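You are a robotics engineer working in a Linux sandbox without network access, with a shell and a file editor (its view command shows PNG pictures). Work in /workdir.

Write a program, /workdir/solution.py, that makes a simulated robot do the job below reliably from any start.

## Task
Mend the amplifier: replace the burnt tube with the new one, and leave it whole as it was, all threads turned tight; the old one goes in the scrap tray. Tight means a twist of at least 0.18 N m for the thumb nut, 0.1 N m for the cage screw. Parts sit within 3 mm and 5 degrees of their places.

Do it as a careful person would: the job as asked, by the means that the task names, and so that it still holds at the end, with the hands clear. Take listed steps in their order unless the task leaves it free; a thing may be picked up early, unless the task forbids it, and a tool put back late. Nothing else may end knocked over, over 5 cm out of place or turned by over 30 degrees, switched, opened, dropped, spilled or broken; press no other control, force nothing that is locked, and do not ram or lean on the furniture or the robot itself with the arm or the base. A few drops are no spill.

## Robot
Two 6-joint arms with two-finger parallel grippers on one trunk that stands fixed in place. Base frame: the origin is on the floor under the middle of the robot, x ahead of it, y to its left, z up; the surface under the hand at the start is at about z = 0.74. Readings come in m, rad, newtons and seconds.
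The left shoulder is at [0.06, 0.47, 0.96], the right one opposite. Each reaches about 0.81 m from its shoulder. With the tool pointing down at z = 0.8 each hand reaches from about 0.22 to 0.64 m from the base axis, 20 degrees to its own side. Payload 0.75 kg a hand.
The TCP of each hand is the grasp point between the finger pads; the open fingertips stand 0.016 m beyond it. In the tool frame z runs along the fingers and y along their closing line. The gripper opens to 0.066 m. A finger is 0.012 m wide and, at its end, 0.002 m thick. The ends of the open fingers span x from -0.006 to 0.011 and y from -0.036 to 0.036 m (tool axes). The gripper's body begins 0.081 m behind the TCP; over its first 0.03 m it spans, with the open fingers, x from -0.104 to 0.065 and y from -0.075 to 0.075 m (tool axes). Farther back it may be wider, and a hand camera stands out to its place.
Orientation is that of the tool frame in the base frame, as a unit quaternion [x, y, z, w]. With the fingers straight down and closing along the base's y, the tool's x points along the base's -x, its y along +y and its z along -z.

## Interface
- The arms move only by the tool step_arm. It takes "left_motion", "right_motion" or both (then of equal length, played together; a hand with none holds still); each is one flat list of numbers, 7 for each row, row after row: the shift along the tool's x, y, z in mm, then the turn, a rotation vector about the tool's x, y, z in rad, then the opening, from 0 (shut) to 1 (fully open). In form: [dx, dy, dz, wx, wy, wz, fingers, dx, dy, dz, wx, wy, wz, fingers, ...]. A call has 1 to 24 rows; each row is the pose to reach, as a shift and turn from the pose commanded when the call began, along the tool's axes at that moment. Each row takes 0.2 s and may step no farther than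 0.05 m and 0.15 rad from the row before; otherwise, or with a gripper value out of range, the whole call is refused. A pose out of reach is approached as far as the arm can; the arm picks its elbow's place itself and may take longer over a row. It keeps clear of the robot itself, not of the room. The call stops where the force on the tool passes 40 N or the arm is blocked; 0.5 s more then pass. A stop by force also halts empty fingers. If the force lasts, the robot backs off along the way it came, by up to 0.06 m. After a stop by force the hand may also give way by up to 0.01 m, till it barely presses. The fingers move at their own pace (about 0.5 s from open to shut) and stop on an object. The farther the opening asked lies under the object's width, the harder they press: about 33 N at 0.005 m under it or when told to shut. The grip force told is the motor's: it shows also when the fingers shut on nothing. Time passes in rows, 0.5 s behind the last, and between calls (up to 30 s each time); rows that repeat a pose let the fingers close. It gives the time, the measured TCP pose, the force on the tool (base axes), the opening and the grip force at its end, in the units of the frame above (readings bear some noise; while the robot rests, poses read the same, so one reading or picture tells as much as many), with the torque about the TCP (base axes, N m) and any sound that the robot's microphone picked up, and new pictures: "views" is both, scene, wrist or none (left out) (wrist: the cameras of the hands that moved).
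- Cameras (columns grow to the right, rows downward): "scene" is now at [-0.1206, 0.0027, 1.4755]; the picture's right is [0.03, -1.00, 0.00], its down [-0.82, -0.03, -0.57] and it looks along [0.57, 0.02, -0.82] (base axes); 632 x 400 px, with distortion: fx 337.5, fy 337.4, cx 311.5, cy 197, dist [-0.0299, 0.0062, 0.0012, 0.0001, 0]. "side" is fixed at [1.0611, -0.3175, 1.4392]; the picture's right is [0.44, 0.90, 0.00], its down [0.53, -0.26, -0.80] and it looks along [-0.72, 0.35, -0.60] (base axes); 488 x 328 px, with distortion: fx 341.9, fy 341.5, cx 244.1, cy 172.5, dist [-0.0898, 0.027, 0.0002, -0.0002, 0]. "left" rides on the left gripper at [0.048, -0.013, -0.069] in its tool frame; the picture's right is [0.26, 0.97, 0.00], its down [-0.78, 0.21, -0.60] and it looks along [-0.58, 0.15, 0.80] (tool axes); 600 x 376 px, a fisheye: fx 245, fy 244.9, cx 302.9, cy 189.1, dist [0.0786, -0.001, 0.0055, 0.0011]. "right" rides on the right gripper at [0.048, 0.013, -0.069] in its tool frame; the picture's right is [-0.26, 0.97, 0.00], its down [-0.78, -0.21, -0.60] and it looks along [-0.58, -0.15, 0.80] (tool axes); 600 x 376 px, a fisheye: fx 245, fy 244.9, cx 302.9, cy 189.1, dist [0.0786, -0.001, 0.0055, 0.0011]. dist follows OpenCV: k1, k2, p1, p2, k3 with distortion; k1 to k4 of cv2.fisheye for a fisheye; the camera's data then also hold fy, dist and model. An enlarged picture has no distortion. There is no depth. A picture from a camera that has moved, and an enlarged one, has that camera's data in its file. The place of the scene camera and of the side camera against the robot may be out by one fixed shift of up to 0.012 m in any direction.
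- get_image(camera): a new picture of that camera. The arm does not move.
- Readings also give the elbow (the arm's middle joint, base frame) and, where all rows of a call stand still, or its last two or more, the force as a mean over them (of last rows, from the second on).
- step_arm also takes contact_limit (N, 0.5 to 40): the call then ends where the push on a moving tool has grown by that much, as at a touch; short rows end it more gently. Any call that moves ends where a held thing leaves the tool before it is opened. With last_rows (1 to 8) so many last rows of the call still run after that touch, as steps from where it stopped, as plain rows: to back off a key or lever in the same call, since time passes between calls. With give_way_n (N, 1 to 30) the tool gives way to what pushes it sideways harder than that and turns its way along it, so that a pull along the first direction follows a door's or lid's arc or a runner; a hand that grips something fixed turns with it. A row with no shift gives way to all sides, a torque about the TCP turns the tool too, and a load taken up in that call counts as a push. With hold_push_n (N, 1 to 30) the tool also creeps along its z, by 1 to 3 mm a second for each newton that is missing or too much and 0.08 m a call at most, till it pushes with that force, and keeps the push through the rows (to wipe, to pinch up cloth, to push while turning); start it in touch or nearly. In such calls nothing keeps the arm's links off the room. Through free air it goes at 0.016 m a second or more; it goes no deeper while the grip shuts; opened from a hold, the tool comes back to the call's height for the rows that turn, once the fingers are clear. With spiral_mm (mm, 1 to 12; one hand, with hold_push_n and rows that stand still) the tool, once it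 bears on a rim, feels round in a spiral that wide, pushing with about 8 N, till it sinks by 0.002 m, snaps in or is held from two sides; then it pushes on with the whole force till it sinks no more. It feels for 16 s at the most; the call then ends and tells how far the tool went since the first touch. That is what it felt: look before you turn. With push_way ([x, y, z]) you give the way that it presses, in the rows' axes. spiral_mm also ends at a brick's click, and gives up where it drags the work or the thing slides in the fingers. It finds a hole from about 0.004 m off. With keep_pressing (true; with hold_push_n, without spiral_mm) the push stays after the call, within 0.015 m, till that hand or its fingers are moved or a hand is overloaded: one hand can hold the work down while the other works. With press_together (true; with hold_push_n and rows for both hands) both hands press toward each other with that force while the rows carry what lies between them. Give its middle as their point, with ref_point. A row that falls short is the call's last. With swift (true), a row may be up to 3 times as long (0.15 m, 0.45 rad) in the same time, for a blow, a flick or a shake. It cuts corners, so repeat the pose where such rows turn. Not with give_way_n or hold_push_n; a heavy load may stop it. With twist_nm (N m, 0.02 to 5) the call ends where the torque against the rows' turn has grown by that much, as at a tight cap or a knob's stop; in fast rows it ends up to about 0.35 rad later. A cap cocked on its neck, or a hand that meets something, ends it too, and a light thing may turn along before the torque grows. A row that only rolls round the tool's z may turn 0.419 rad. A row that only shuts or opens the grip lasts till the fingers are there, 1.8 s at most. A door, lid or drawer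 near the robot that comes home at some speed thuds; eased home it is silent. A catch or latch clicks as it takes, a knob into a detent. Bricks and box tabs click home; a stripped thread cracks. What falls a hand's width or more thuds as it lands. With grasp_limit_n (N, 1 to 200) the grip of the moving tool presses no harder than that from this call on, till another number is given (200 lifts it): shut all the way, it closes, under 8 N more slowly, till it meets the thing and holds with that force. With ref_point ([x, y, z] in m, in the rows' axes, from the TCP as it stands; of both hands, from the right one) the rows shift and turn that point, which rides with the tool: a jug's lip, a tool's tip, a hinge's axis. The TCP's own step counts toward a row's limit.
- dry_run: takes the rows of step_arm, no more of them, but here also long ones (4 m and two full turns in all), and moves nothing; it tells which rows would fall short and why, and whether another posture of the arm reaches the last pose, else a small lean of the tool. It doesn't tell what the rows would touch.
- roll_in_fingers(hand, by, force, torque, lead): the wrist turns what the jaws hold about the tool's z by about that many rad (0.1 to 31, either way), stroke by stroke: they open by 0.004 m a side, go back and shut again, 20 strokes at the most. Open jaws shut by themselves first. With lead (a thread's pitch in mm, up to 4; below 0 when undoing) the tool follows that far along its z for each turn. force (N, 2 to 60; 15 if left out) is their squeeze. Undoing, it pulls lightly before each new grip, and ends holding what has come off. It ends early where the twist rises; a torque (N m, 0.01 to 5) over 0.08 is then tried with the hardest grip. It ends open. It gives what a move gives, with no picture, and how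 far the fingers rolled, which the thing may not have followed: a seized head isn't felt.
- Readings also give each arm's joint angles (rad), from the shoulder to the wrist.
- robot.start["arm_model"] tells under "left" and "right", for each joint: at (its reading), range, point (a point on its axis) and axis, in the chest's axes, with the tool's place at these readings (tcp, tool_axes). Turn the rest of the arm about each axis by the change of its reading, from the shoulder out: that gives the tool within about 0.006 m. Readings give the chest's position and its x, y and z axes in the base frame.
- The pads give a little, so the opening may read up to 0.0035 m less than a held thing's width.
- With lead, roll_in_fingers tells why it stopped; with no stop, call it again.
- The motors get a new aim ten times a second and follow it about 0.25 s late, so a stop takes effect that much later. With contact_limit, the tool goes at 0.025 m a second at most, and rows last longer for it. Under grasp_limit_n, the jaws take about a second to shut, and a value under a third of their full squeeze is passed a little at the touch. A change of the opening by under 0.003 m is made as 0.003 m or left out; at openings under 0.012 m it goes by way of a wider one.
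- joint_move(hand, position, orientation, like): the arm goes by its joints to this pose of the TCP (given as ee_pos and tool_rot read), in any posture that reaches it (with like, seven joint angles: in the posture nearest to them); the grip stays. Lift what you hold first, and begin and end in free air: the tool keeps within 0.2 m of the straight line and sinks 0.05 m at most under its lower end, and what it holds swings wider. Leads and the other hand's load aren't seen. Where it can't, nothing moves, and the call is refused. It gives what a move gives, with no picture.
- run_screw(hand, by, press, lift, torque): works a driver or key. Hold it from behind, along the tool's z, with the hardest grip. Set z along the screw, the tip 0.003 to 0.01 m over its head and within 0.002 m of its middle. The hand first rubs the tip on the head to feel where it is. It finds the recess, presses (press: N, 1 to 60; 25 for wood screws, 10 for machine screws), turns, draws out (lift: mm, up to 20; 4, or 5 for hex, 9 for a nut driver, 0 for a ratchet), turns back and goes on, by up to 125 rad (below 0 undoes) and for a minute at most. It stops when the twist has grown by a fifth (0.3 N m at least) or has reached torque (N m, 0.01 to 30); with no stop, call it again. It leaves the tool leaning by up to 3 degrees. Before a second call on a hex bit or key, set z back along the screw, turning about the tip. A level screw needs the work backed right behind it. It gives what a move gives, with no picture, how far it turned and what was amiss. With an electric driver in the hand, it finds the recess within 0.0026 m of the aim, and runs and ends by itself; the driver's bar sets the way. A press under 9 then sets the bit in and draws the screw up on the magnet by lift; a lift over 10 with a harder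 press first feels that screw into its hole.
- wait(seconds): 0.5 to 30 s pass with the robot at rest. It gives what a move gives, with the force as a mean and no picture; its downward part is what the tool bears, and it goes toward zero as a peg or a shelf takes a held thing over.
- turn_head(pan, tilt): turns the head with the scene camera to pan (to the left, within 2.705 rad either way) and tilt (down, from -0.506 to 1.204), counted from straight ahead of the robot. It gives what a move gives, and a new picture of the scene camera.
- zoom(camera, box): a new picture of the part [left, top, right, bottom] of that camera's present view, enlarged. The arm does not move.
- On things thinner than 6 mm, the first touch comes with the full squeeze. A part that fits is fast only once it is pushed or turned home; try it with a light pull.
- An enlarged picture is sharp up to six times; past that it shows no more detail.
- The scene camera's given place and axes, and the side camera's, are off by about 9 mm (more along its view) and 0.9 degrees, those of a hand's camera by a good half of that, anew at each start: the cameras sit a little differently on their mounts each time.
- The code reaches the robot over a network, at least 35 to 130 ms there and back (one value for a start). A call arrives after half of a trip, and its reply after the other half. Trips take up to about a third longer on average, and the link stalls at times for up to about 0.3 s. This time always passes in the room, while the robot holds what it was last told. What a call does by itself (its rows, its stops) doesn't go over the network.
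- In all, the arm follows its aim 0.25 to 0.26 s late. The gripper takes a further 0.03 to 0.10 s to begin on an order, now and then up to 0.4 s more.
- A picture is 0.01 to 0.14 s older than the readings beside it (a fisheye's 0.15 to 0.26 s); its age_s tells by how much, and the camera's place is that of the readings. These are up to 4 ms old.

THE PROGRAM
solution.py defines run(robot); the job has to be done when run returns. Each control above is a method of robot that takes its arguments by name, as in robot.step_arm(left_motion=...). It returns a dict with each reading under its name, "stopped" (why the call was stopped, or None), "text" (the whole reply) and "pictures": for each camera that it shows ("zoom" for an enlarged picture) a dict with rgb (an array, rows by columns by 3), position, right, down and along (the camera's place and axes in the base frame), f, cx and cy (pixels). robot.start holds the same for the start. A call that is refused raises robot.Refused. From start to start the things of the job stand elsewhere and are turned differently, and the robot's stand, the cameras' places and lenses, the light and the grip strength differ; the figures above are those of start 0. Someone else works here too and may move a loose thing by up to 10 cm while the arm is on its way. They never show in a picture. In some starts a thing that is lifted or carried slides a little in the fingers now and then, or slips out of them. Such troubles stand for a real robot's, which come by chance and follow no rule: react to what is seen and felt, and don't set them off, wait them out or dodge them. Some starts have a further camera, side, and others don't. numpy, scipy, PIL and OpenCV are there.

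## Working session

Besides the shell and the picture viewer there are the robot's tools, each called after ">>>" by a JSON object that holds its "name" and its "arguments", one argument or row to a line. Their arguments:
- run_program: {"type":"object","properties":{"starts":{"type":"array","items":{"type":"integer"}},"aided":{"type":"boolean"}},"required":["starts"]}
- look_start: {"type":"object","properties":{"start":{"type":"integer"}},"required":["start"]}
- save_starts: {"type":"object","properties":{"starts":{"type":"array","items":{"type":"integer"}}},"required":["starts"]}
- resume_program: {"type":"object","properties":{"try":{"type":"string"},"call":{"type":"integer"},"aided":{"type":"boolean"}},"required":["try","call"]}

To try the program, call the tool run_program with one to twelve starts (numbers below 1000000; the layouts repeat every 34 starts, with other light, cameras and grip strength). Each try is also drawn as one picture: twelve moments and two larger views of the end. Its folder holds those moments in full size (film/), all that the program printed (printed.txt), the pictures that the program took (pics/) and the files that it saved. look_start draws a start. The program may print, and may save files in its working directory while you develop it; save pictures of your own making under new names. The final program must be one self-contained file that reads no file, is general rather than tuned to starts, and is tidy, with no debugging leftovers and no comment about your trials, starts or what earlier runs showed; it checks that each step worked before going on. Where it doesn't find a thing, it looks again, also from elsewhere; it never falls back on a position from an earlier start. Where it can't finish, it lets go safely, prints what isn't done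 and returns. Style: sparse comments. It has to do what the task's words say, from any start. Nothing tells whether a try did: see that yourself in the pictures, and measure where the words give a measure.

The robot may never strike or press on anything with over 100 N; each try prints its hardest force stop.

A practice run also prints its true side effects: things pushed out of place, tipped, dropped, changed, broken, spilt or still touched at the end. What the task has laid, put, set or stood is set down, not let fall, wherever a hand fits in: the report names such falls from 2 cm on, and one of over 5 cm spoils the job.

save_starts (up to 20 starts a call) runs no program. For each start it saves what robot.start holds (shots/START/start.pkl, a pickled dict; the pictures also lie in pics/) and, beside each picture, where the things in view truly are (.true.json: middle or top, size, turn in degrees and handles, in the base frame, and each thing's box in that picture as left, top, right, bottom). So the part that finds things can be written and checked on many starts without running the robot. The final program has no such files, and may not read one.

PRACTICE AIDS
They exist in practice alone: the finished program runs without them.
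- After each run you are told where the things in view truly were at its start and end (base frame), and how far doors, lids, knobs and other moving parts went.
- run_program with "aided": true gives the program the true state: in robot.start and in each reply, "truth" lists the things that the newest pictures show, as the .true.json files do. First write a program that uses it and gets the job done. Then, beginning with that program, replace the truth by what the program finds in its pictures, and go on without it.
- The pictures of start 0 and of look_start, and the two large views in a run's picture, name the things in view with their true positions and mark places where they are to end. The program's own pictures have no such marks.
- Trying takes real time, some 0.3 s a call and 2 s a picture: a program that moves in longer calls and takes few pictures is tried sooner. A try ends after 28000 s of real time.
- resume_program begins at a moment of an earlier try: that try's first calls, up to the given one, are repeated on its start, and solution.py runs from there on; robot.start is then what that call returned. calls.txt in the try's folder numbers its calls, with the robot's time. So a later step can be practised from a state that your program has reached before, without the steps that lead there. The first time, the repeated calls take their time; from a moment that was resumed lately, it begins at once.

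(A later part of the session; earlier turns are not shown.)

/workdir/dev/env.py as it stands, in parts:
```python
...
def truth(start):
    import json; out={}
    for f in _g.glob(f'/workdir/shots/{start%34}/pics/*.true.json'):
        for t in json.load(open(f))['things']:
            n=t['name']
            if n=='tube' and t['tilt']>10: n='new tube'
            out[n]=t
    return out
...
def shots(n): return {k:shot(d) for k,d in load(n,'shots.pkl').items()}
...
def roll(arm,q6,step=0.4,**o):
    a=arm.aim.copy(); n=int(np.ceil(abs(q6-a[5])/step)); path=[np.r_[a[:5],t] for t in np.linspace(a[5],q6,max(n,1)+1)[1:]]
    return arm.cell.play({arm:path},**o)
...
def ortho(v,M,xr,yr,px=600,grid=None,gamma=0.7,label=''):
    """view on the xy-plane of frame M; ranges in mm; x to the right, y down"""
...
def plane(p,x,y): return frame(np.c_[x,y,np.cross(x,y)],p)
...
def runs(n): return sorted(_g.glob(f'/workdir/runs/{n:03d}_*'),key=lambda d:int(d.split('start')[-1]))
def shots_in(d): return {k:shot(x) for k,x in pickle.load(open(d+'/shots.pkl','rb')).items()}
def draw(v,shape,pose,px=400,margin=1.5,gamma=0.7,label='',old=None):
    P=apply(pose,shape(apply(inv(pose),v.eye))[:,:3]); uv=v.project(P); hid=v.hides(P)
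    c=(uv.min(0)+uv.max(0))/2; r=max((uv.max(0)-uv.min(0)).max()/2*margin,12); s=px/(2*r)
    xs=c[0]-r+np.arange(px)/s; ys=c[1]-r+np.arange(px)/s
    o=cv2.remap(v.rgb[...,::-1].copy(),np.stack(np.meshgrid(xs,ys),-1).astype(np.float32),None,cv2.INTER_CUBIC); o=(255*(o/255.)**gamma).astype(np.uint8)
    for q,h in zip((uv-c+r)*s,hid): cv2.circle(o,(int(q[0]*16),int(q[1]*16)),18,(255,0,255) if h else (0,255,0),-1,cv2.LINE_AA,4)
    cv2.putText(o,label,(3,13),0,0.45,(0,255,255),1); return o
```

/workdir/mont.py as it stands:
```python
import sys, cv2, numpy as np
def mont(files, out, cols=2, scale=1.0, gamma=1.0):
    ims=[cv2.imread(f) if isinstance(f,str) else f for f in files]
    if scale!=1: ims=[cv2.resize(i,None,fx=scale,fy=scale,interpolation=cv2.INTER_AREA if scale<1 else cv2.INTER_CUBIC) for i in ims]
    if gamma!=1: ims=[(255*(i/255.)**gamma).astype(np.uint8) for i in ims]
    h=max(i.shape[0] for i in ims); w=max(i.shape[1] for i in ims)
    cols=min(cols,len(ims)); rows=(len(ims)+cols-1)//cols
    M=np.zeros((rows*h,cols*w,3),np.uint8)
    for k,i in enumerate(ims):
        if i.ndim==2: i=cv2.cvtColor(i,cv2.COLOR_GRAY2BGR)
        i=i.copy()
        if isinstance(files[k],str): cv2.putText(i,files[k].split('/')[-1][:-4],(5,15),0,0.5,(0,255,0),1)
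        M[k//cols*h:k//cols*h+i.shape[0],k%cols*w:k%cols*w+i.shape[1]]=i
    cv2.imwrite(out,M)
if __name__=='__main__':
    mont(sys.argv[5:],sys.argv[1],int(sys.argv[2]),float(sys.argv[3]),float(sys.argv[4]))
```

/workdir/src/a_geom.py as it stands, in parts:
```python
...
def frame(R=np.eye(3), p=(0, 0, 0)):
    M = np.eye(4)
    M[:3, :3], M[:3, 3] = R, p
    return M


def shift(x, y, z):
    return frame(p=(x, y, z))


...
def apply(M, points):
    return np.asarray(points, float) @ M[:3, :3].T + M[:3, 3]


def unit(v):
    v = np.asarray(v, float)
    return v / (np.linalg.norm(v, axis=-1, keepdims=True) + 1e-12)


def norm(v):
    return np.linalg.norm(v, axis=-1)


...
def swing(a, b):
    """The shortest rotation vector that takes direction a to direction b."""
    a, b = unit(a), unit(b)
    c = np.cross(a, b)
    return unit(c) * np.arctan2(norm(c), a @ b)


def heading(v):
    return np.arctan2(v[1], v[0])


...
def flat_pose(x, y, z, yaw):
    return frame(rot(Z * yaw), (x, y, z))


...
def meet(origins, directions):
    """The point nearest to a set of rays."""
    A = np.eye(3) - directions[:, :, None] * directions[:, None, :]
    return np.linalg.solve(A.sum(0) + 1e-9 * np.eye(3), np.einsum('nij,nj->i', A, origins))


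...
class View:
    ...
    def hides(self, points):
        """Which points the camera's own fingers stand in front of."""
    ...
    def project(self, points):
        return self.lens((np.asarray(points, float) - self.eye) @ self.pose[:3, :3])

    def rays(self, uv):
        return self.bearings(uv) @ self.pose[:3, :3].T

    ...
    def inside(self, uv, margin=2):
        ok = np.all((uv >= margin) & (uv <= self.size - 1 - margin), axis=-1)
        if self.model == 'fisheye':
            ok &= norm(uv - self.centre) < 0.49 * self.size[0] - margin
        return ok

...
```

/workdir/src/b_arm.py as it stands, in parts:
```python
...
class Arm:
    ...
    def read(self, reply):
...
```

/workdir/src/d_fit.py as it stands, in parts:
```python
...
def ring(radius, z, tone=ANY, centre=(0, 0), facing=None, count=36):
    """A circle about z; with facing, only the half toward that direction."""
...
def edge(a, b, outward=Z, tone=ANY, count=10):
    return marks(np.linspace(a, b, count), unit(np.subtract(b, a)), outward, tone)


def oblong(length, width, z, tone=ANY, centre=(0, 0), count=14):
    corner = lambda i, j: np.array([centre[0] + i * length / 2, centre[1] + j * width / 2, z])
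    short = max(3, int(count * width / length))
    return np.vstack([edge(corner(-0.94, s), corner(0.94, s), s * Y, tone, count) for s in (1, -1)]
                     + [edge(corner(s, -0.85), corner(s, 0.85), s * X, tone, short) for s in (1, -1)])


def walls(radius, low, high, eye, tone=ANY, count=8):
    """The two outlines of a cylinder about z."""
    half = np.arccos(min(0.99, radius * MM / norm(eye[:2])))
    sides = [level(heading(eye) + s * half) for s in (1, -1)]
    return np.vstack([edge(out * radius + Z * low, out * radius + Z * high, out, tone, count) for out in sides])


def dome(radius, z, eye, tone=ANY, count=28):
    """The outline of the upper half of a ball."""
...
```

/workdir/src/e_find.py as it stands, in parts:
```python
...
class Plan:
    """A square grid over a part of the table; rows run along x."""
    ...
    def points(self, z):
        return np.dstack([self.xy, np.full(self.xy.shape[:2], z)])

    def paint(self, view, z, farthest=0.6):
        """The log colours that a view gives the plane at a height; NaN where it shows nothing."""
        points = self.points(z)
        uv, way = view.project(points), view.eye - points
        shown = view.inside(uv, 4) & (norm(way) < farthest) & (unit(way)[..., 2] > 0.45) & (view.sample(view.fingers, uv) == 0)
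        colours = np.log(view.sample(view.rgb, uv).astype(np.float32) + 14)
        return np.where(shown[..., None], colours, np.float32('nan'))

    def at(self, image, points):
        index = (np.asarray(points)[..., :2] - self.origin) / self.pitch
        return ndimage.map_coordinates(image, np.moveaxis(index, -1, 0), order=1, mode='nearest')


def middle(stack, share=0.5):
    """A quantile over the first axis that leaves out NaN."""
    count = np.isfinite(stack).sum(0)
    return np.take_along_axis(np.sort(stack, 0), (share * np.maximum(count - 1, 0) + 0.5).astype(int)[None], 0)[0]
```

View /workdir/v/a.png

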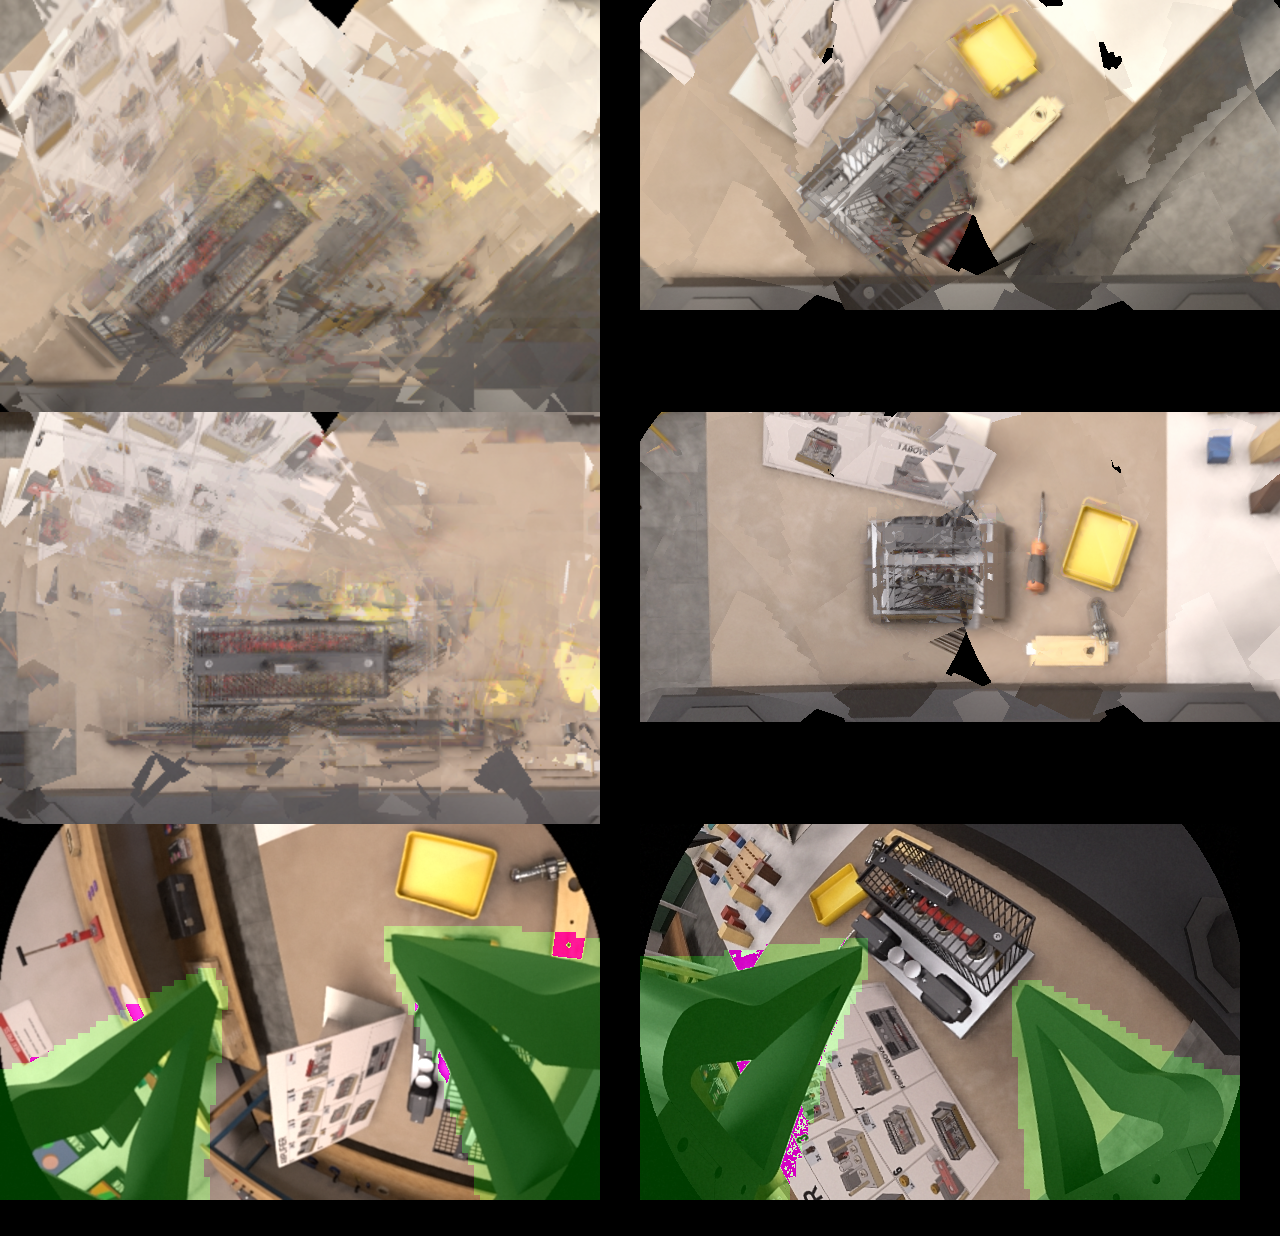

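```bash
cd /workdir; cat >> src/e_find.py <<'E'


def find_cage(views, height, xs=(0.1, 0.72), ys=(-0.4, 0.62)):
    """The cage, by two light screw heads on a dark strap at a height; its y points away from the robot."""
    plan = Plan(xs, ys, 0.002)
    round_it = [(np.round(4.2 * np.cos(a)).astype(int), np.round(4.2 * np.sin(a)).astype(int)) for a in np.arange(8) * np.pi / 4]
    greys = np.stack([plan.paint(view, height + 0.003, 0.45).mean(-1) for view in views])
    dots = [cv2.blur(g, (3, 3)) - np.max([np.roll(g, step, (0, 1)) for step in round_it], 0) for g in np.nan_to_num(greys, nan=9.0)]
    dots = np.where(np.isfinite(greys), np.clip(dots, 0, 0.3), np.nan)
    dot = np.nansum(dots, 0) / (np.isfinite(dots).sum(0) + 2)
    grey = np.nan_to_num(middle(greys), nan=5.0)
    peaks = np.argwhere(dot == ndimage.maximum_filter(dot, 9))
    peaks = peaks[np.argsort(-dot[tuple(peaks.T)])[:40]]
    best, pose = 0.0, None
    for i, a in enumerate(peaks):
        for b in peaks[:i]:
            A, B = plan.xy[tuple(a)], plan.xy[tuple(b)]
            strap = plan.at(grey, A + np.r_[0.07:0.25:0.02, 0.75:0.94:0.02][:, None] * (B - A))
            score = np.sqrt(dot[tuple(a)] * dot[tuple(b)]) / (1 + (strap.std() / 0.15) ** 2)
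            if abs(norm(B - A) - 2 * SCREW_SPAN) < 0.007 and strap.mean() < np.median(grey) - 0.2 and score > best:
                best, pose = score, flat_pose(*(A + B) / 2, height, heading(B - A))
    if pose is not None and pose[:2, 1] @ pose[:2, 3] < 0:
        pose = pose @ frame(rot(Z * np.pi))
    return pose, best
E
cat > /tmp/a.py <<'E'
exec(open('/workdir/dev/env.py').read())
SCREW_SPAN=0.108
for d in runs(24):
    n=int(d.split('start')[-1]); S=shots_in(d); V=[v for k,v in S.items() if k[0]=='c']
    t=time.time(); M,s=find_cage(V,0.92); T=truth(n)['tube cage']
    print(n,round(s,3),M is not None and ((M[:2,3]-T['centre'][:2])*1000).round(1),M is not None and round(np.degrees(heading(M[:,0]))-T['yaw'],1),round(time.time()-t,1))
S=shots(6); A=flat_pose(0.409,0.11,0.92,-np.pi/2); F=np.diag([1,-1,-1,1.])
ims=[ortho(S['mid0'],A@F,(-140,-40),(-60,60),px=500,grid=10,label='z=920'),ortho(S['mid1'],A@F,(-140,-20),(-60,60),px=500,grid=10,label='z=920'),
 ortho(S['mid4'],A@shift(0,0,0.03)@F,(-50,50),(-30,30),px=500,grid=10,label='z=950'),ortho(S['mid3'],A@shift(0,0,0.03)@F,(-50,50),(-30,30),px=500,grid=10,label='z=950'),
 ortho(S['mid3'],A@plane([0,-0.007,0],X,-Z),(-50,50),(-40,10),px=500,grid=10,label='v=-7'),
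 ortho(S['screw2'],A@plane([-0.108,0,0],X,-Z),(-10,10),(-10,10),px=400,grid=2,label='screw'),]
mont(ims,'v/a.png',3)
E
rm -f v/a.png; python /tmp/a.py
```

```text
36 0.196 [ 2. -4.] -0.5 1.1
37 0.242 [-2. -3.] -0.5 0.9
38 0.194 [-4. -1.] 0.4 0.9
39 0.177 [6. 4.] 0.5 0.9
41 0.175 [ 4. -1.] -0.5 0.9
43 0.146 [2. 0.] -0.5 1.0
45 0.146 [0. 2.] -0.5 0.9
48 0.124 [-4.  5.] -0.5 1.0
49 0.214 [-2.  0.] -0.5 0.9
55 0.186 [ 2. -3.] 0.5 0.9
61 0.176 [ 0. -8.] -1.6 0.9
65 0.167 [-3.  1.] -0.0 1.0
```

View /workdir/v/a.png

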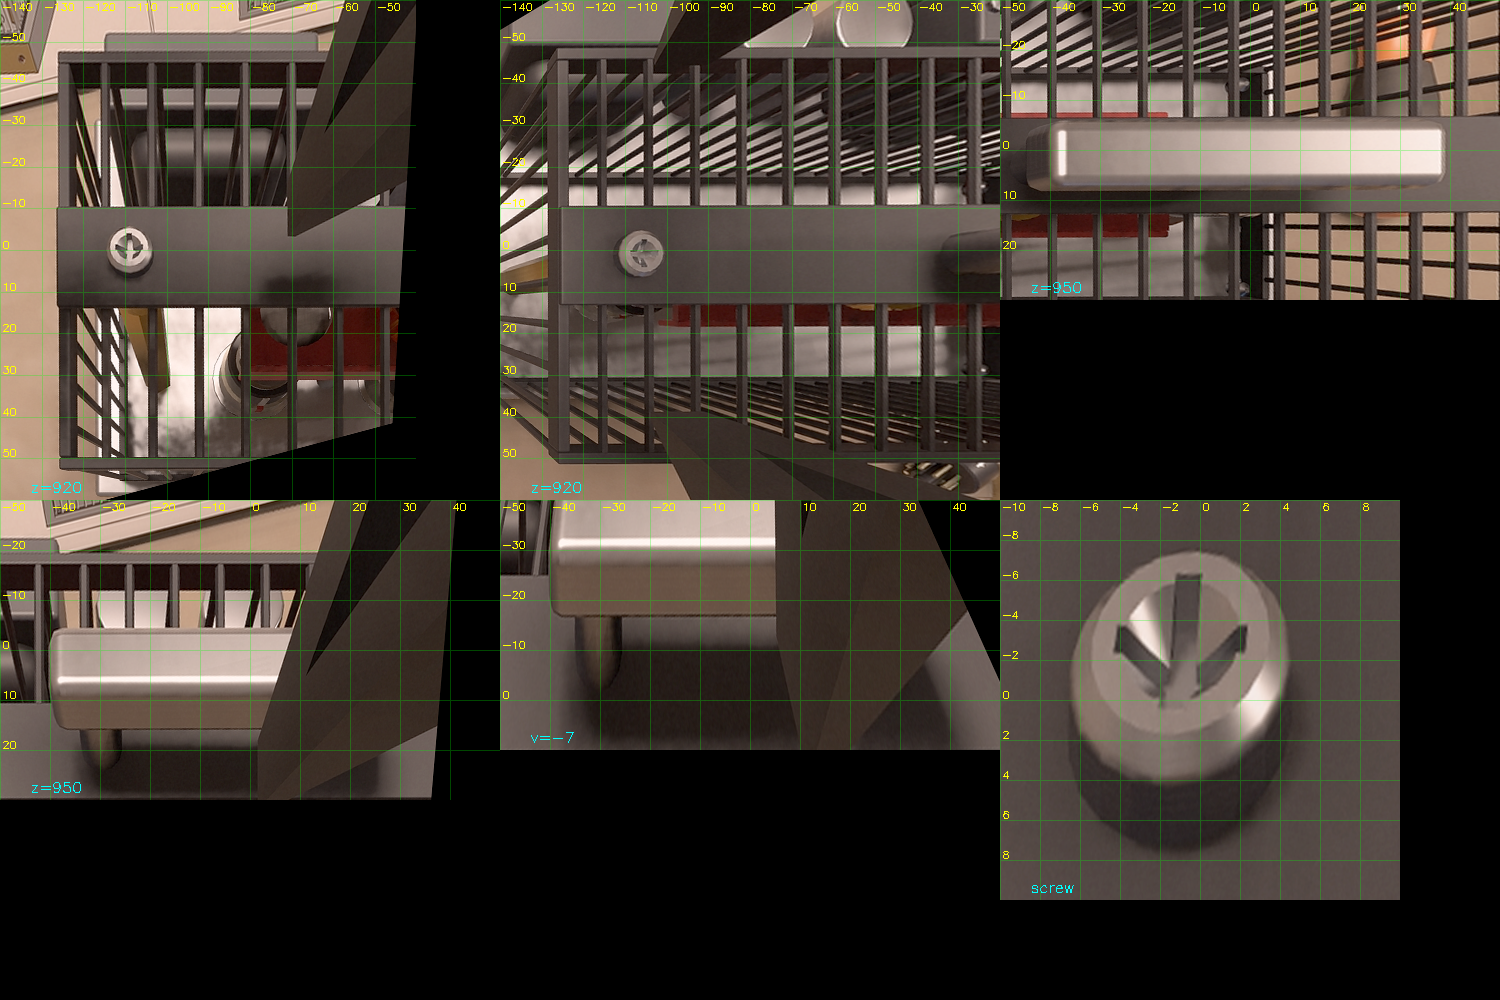

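```bash
cd /workdir; cat > src/d_parts.py <<'E'


# ---------------------------------------------------------------- the parts and their outlines (mm)

TABLE = 0.74
SCREW_SPAN = 0.108


def screw_shape(eye, x=0.0):
    """A screw head whose underside is at z = 0."""
    eye = eye - X * x * MM
    return np.vstack([ring(4.1, 4.0, centre=(x, 0)), ring(5.5, 2.6, LIGHT, (x, 0), facing=eye)])


def cage_shape(eye):
    """The top of the cage; the strap's upper face is at z = 0."""
    return np.vstack([edge((side * 45, s * 12, 0), (side * 124, s * 12, 0), count=18) for s in (1, -1) for side in (1, -1)]
                     + [oblong(252, 100, -2, count=30), oblong(77, 13, 29, count=12)])
E
cat > /tmp/a.py <<'E'
exec(open('/workdir/dev/env.py').read())
ims=[]
for d in runs(24):
    n=int(d.split('start')[-1]); S=shots_in(d); V=[v for k,v in S.items()]
    T=truth(n)['tube cage']; A=flat_pose(*T['centre'][:2],0.92,np.radians(T['yaw'])); o=[]
    for side in ('left','right'):
        W=sorted([v for v in V if v.side==side and v.inside(v.project(A[:3,3]),30) and not v.hides(A[None,:3,3])[0]],key=lambda v:norm(v.eye-A[:3,3]))[:6]
        t=time.time(); M,q=fit(cage_shape,A,W,(10,10,8),(2,2,2),grain=0.7); g=gap(A,M)
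        o+=[len(W),(g[:3]*1000).round(1),np.degrees(g[3:]).round(1),round(q,2)]
        if n in (61,39): ims+=[draw(v,cage_shape,M,px=370,margin=1.1) for v in W[:2]]
    print(n,*o,round(time.time()-t,1))
mont(ims,'v/a.png',4)
E
rm -f v/a.png; python /tmp/a.py
```

```text
36 6 [ 1.6 -4.5 -1.3] [ 0.1  0.4 -0.8] 0.59 6 [ 1.6 -4.2 -1.7] [ 0.2  0.3 -0.8] 0.59 0.1
37 6 [-2.4 -2.6 -0.3] [ 0.2 -0.4 -0.5] 0.59 5 [-2.5 -3.1  0.9] [ 0.6 -0.3 -0.3] 0.56 0.1
38 6 [-4.5 -3.2 -2.6] [0.1 0.7 0.4] 0.56 3 [-2.9 -1.3  0.5] [ 1.  -0.2 -0.1] 0.57 0.1
39 6 [ 6.2  1.4 -2.6] [ 0.3 -0.1  1.1] 0.62 5 [ 4.6  4.9 -0.5] [0.1 0.7 0.1] 0.56 0.1
41 6 [ 4.  -2.9 -1.6] [ 0.1 -0.  -0.2] 0.58 5 [ 2.7 -2.7  0.8] [ 0.2  0.3 -0.5] 0.59 0.1
43 6 [ 2.6 -1.5 -1.3] [ 0.1 -0.1  0.1] 0.6 6 [ 2.6  2.3 -1.4] [-0.1 -0.  -0.5] 0.6 0.1
45 6 [0.3 1.7 0.4] [-0.1  0.1 -0. ] 0.61 6 [-0.8  2.8 -1.7] [-0.   0.1  0.1] 0.59 0.1
48 6 [-2.9  7.5  0.1] [-0.6  0.1  0.1] 0.57 6 [-7.   4.8 -1.9] [0.2 0.3 0.8] 0.56 0.1
49 6 [-3.   1.3  0.7] [-0.3  0.3 -0. ] 0.58 6 [-4.5 -0.2  0.6] [ 0.3 -0.2  0.5] 0.58 0.1
55 6 [ 2.2 -3.3 -1.8] [ 0.2 -0.2 -0.4] 0.57 4 [ 2.4 -2.3 -0.2] [ 0.6 -0.4 -0.7] 0.53 0.1
61 6 [-0.9 -6.8  0.3] [ 0.3  0.  -1. ] 0.57 4 [-1.1 -7.8  2.2] [ 0.9  0.4 -0.3] 0.56 0.1
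65 6 [-3.7  0.2 -2.7] [0.3 0.2 0.1] 0.56 3 [-4.8 -0.1 -0.7] [1.  0.5 0.2] 0.55 0.1
```

View /workdir/v/a.png

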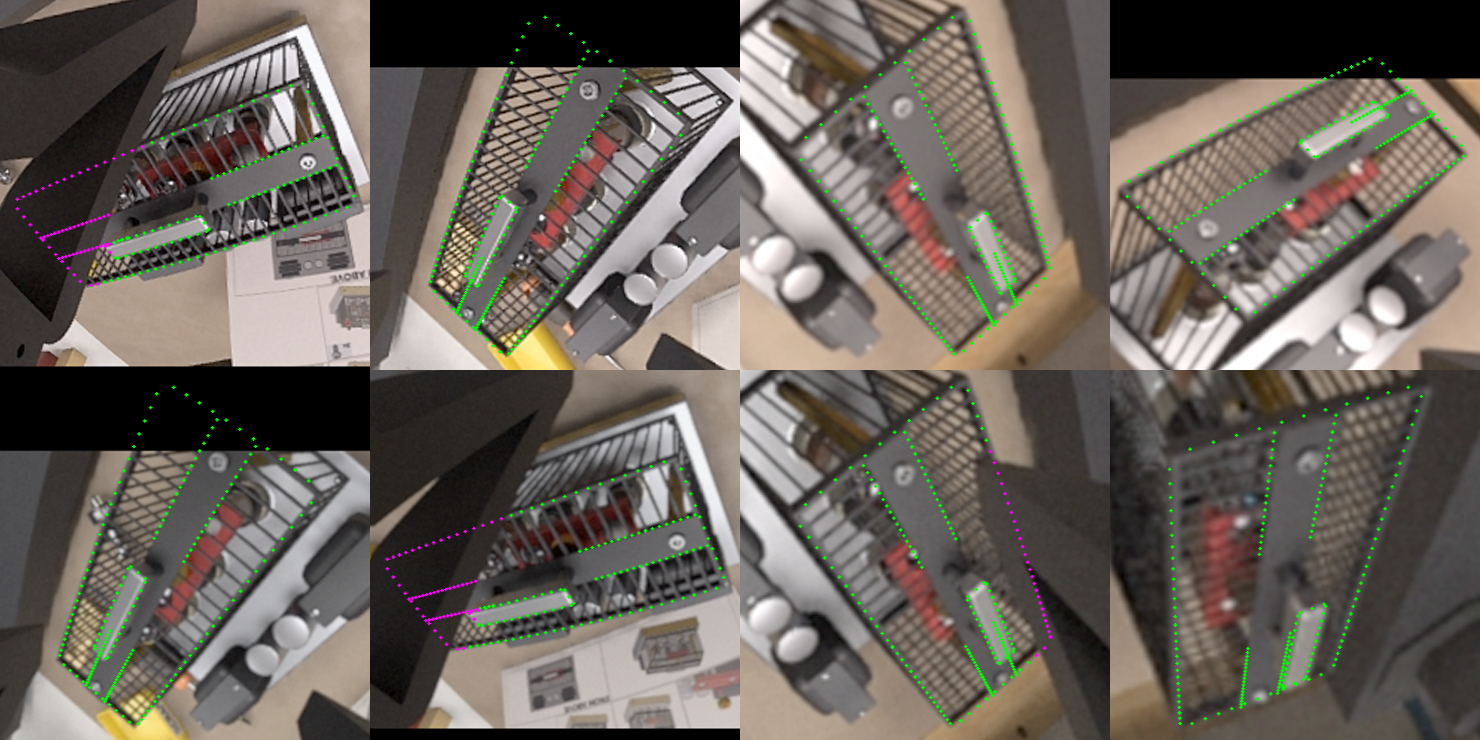

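```bash
cd /workdir; cat > /tmp/a.py <<'E'
exec(open('/workdir/dev/env.py').read())
ims=[]
def tints(plan,views,z,A):
    loc=apply(inv(A),plan.points(z)); d=np.maximum(np.abs(loc[...,0])-0.14,np.abs(loc[...,1]-0.036)-0.095)
    band=(d>0.02)&(d<0.2)&(loc[...,1]<0.13)&(plan.xy[...,0]>0.2)
    out=[]
    for v in views:
        c=plan.paint(v,z); f=np.dstack([c.mean(-1),c[...,0]-c[...,1],c[...,1]-c[...,2]]); out.append(f)
    out=np.array(out)
    return out,band
for d in runs(24)[:12]:
    n=int(d.split('start')[-1]); S=shots_in(d); V=[v for k,v in S.items() if k[0]=='c']; A,_=find_cage(V,0.92)
    P=Plan((0.15,0.70),(-0.56,0.2),0.002)
    W=[v for k,v in S.items() if v.side=='right']
    f,band=tints(P,W,0.756,A)
    ref=np.nanmedian(f[:,band].reshape(-1,3),0)
    o=[]
    for g in f:
        m=band&(norm(g[...,1:]-ref[1:])<0.06)
        if m.sum()>300: o.append(g-np.median(g[m],0))
    m=middle(np.array(o)); T=truth(n)
    pick=lambda p:P.at(np.nan_to_num(m[...,0]),np.array([p]))[0:1].tolist()+[P.at(np.nan_to_num(m[...,k]),np.array([p]))[0] for k in (1,2)]
    print(n,ref,len(o),len(f))
    im=np.nan_to_num(np.dstack([128+m[...,2]*300,128+m[...,0]*100,128+m[...,1]*300])).clip(0,255).astype(np.uint8)[::-1,::-1]
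    im=np.ascontiguousarray(im); cv2.putText(im,str(n),(3,13),0,0.45,(0,255,255),1); ims.append(im)
mont(ims,'v/a.png',4)
E
rm -f v/a.png; python /tmp/a.py
```

```text
36 [4.9854 0.1501 0.1953] 18 18
37 [4.8884 0.1722 0.1889] 18 18
38 [5.0791 0.1616 0.2136] 18 18
39 [5.0474 0.1813 0.1601] 18 18
41 [5.0423 0.1656 0.1978] 18 18
43 [4.9392 0.1801 0.2192] 18 18
45 [4.8998 0.2927 0.2355] 18 18
48 [4.9941 0.1511 0.1616] 18 18
49 [4.8717 0.2113 0.2109] 18 18
55 [4.915  0.1641 0.163 ] 18 18
61 [4.8552 0.1508 0.149 ] 18 18
65 [4.9118 0.171  0.1792] 18 18
```

View /workdir/v/a.png

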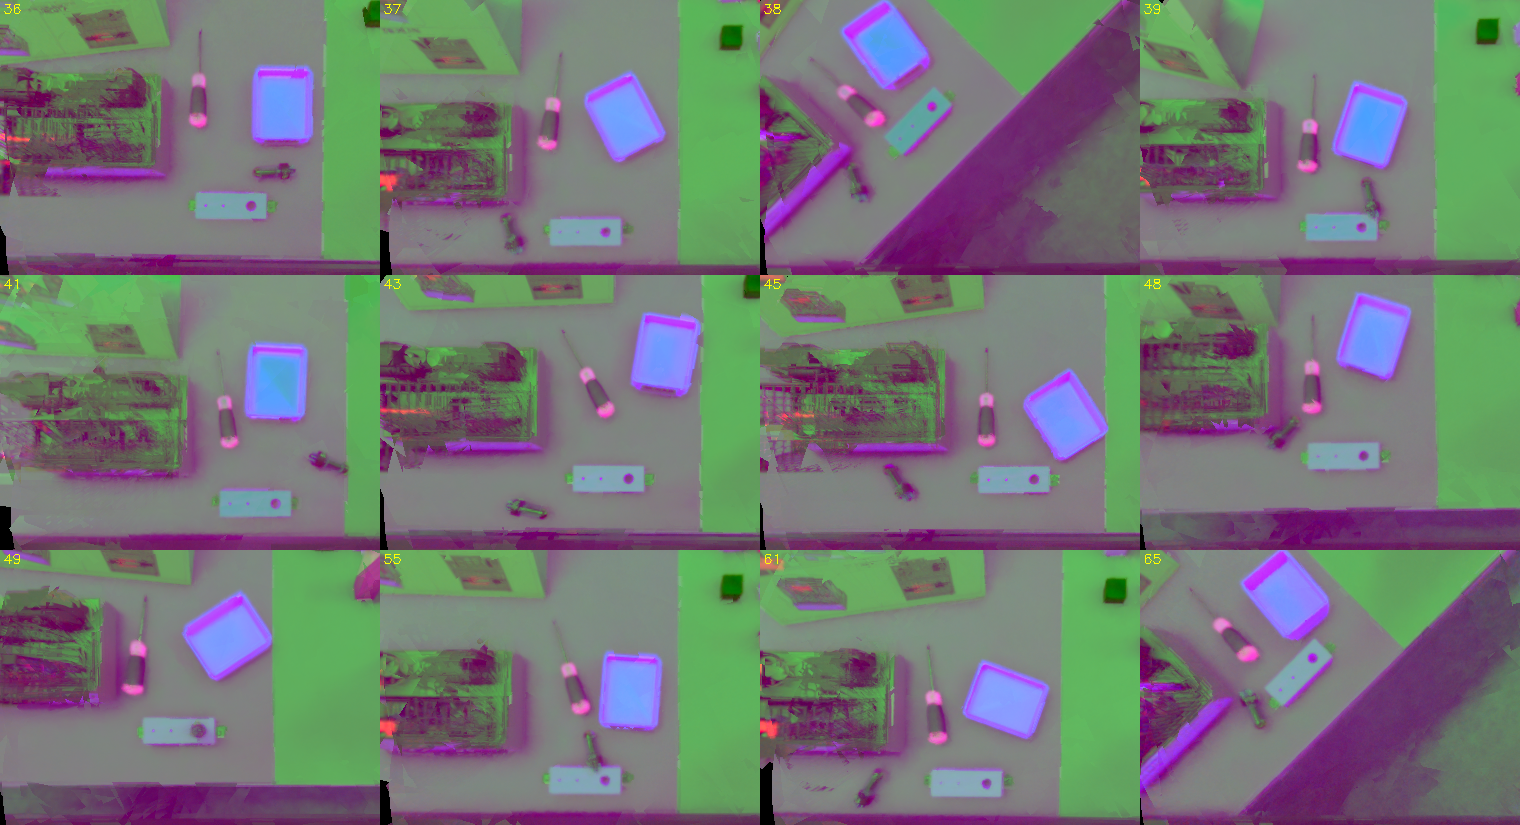

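```bash
cd /workdir; cat >> src/d_parts.py <<'E'


def tube_shape(eye):
    """A tube along z, with the underside of its base at z = 0."""
    below, above = eye[2] < 0, eye[2] > 17 * MM
    return np.vstack([walls(16.5, 1, 16, eye, DARK, 12), walls(13, 22, 58, eye, count=10), dome(13, 60, eye),
                      ring(16.5, 0, facing=None if below else eye), ring(16.5, 17, facing=eye)])


def nut_shape(eye):
    return np.vstack([ring(13, 16, count=48), ring(3.25, 16, count=20)])


def post_shape(eye):
    return np.vstack([ring(7, 0), ring(2.7, -1, DARK)])


def bar_shape(eye):
    return np.vstack([oblong(106, 38, 0, RED, count=22), ring(11, 0, -RED, (36, 0)), ring(11, 0, -RED, (-36, 0))])


def socket_shape(eye):
    return np.vstack([ring(17, 0), ring(4, 0)])
E
cat > /tmp/a.py <<'E'
exec(open('/workdir/dev/env.py').read())
F=np.diag([1,-1,-1,1.]); ims=[]
S=shots(6); W=[S[f'tube{i}'] for i in range(3)]
a=meet(np.array([v.eye for v in W]),np.array([v.rays(p) for v,p in zip(W,[(400,400),(400,215),(245,215)])]))
b=meet(np.array([v.eye for v in W]),np.array([v.rays(p) for v,p in zip(W,[(195,200),(175,410),(320,460)])]))
M=frame(rot(swing(Z,b-a)),a)@shift(0,0,-0.008); M,q=fit(tube_shape,M,W,(5,5,8),(6,6,0),grain=0.3); print(M[:3,3],M[:3,2],q)
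for v in W[1:]:
    e=apply(inv(M),v.eye); n=unit(e*[1,1,0]); ims.append(ortho(v,M@plane([0,0,0],np.cross(Z,n),-Z),(-25,25),(-80,20),px=480,grid=5))
ims.append(draw(W[2],tube_shape,M,480,1.4))
S=shots(19); A=flat_pose(0.409,0.11,0,-np.pi/2)
W=[S['bar2'],S['bar3'],S['bar4']]; M,q=fit(bar_shape,A@shift(-0.024,0,0.885),W,(4,4,4),(2,2,2)); print('bar',gap(A@shift(-0.024,0,0.885),M)*1000,q)
ims.append(ortho(S['bar4'],M@F,(-60,60),(-30,30),px=480,grid=5)); 
W=[S['nut2'],S['nut3'],S['nut4']]; N,q=fit(nut_shape,A@shift(-0.024,0,0.885),W,(4,4,4)); print('nut',gap(A@shift(-0.024,0,0.885),N)*1000,q)
ims.append(ortho(S['nut3'],N@shift(0,0,0.016)@F,(-20,20),(-20,20),px=480,grid=2))
W=[S['post0'],S['post1']]; P,q=fit(post_shape,A@shift(-0.108,0,0.918),W,(4,4,4)); print('post',gap(A@shift(-0.108,0,0.918),P)*1000,q)
S=shots(22); W=[S['s0'],S['s1']]; P,q=fit(socket_shape,A@shift(-0.06,0,0.812),W,(4,4,4)); print('socket',gap(A@shift(-0.06,0,0.812),P)*1000,q)
ims.append(ortho(S['s1'],P@F,(-22,22),(-22,22),px=480,grid=2))
mont([np.hstack(ims[:2])]+ims[2:],'v/a.png',3)
E
rm -f v/a.png; python /tmp/a.py
```

```text
[ 0.3009 -0.0406  0.7576] [ 0.5265 -0.8477 -0.0647] 0.3425004515959532
bar [-1.0241 -0.0316  0.324   0.6267 -6.9586  3.6774] 0.5334245714861844
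nut [-1.1066  0.2853  1.6168  0.      0.      0.    ] 0.4224616330260794
post [-0.8502 -0.0209  0.0535  0.      0.      0.    ] 0.5597544156764214
socket [-0.4961 -0.2056 -1.9165  0.      0.      0.    ] 0.38033649005683806
```

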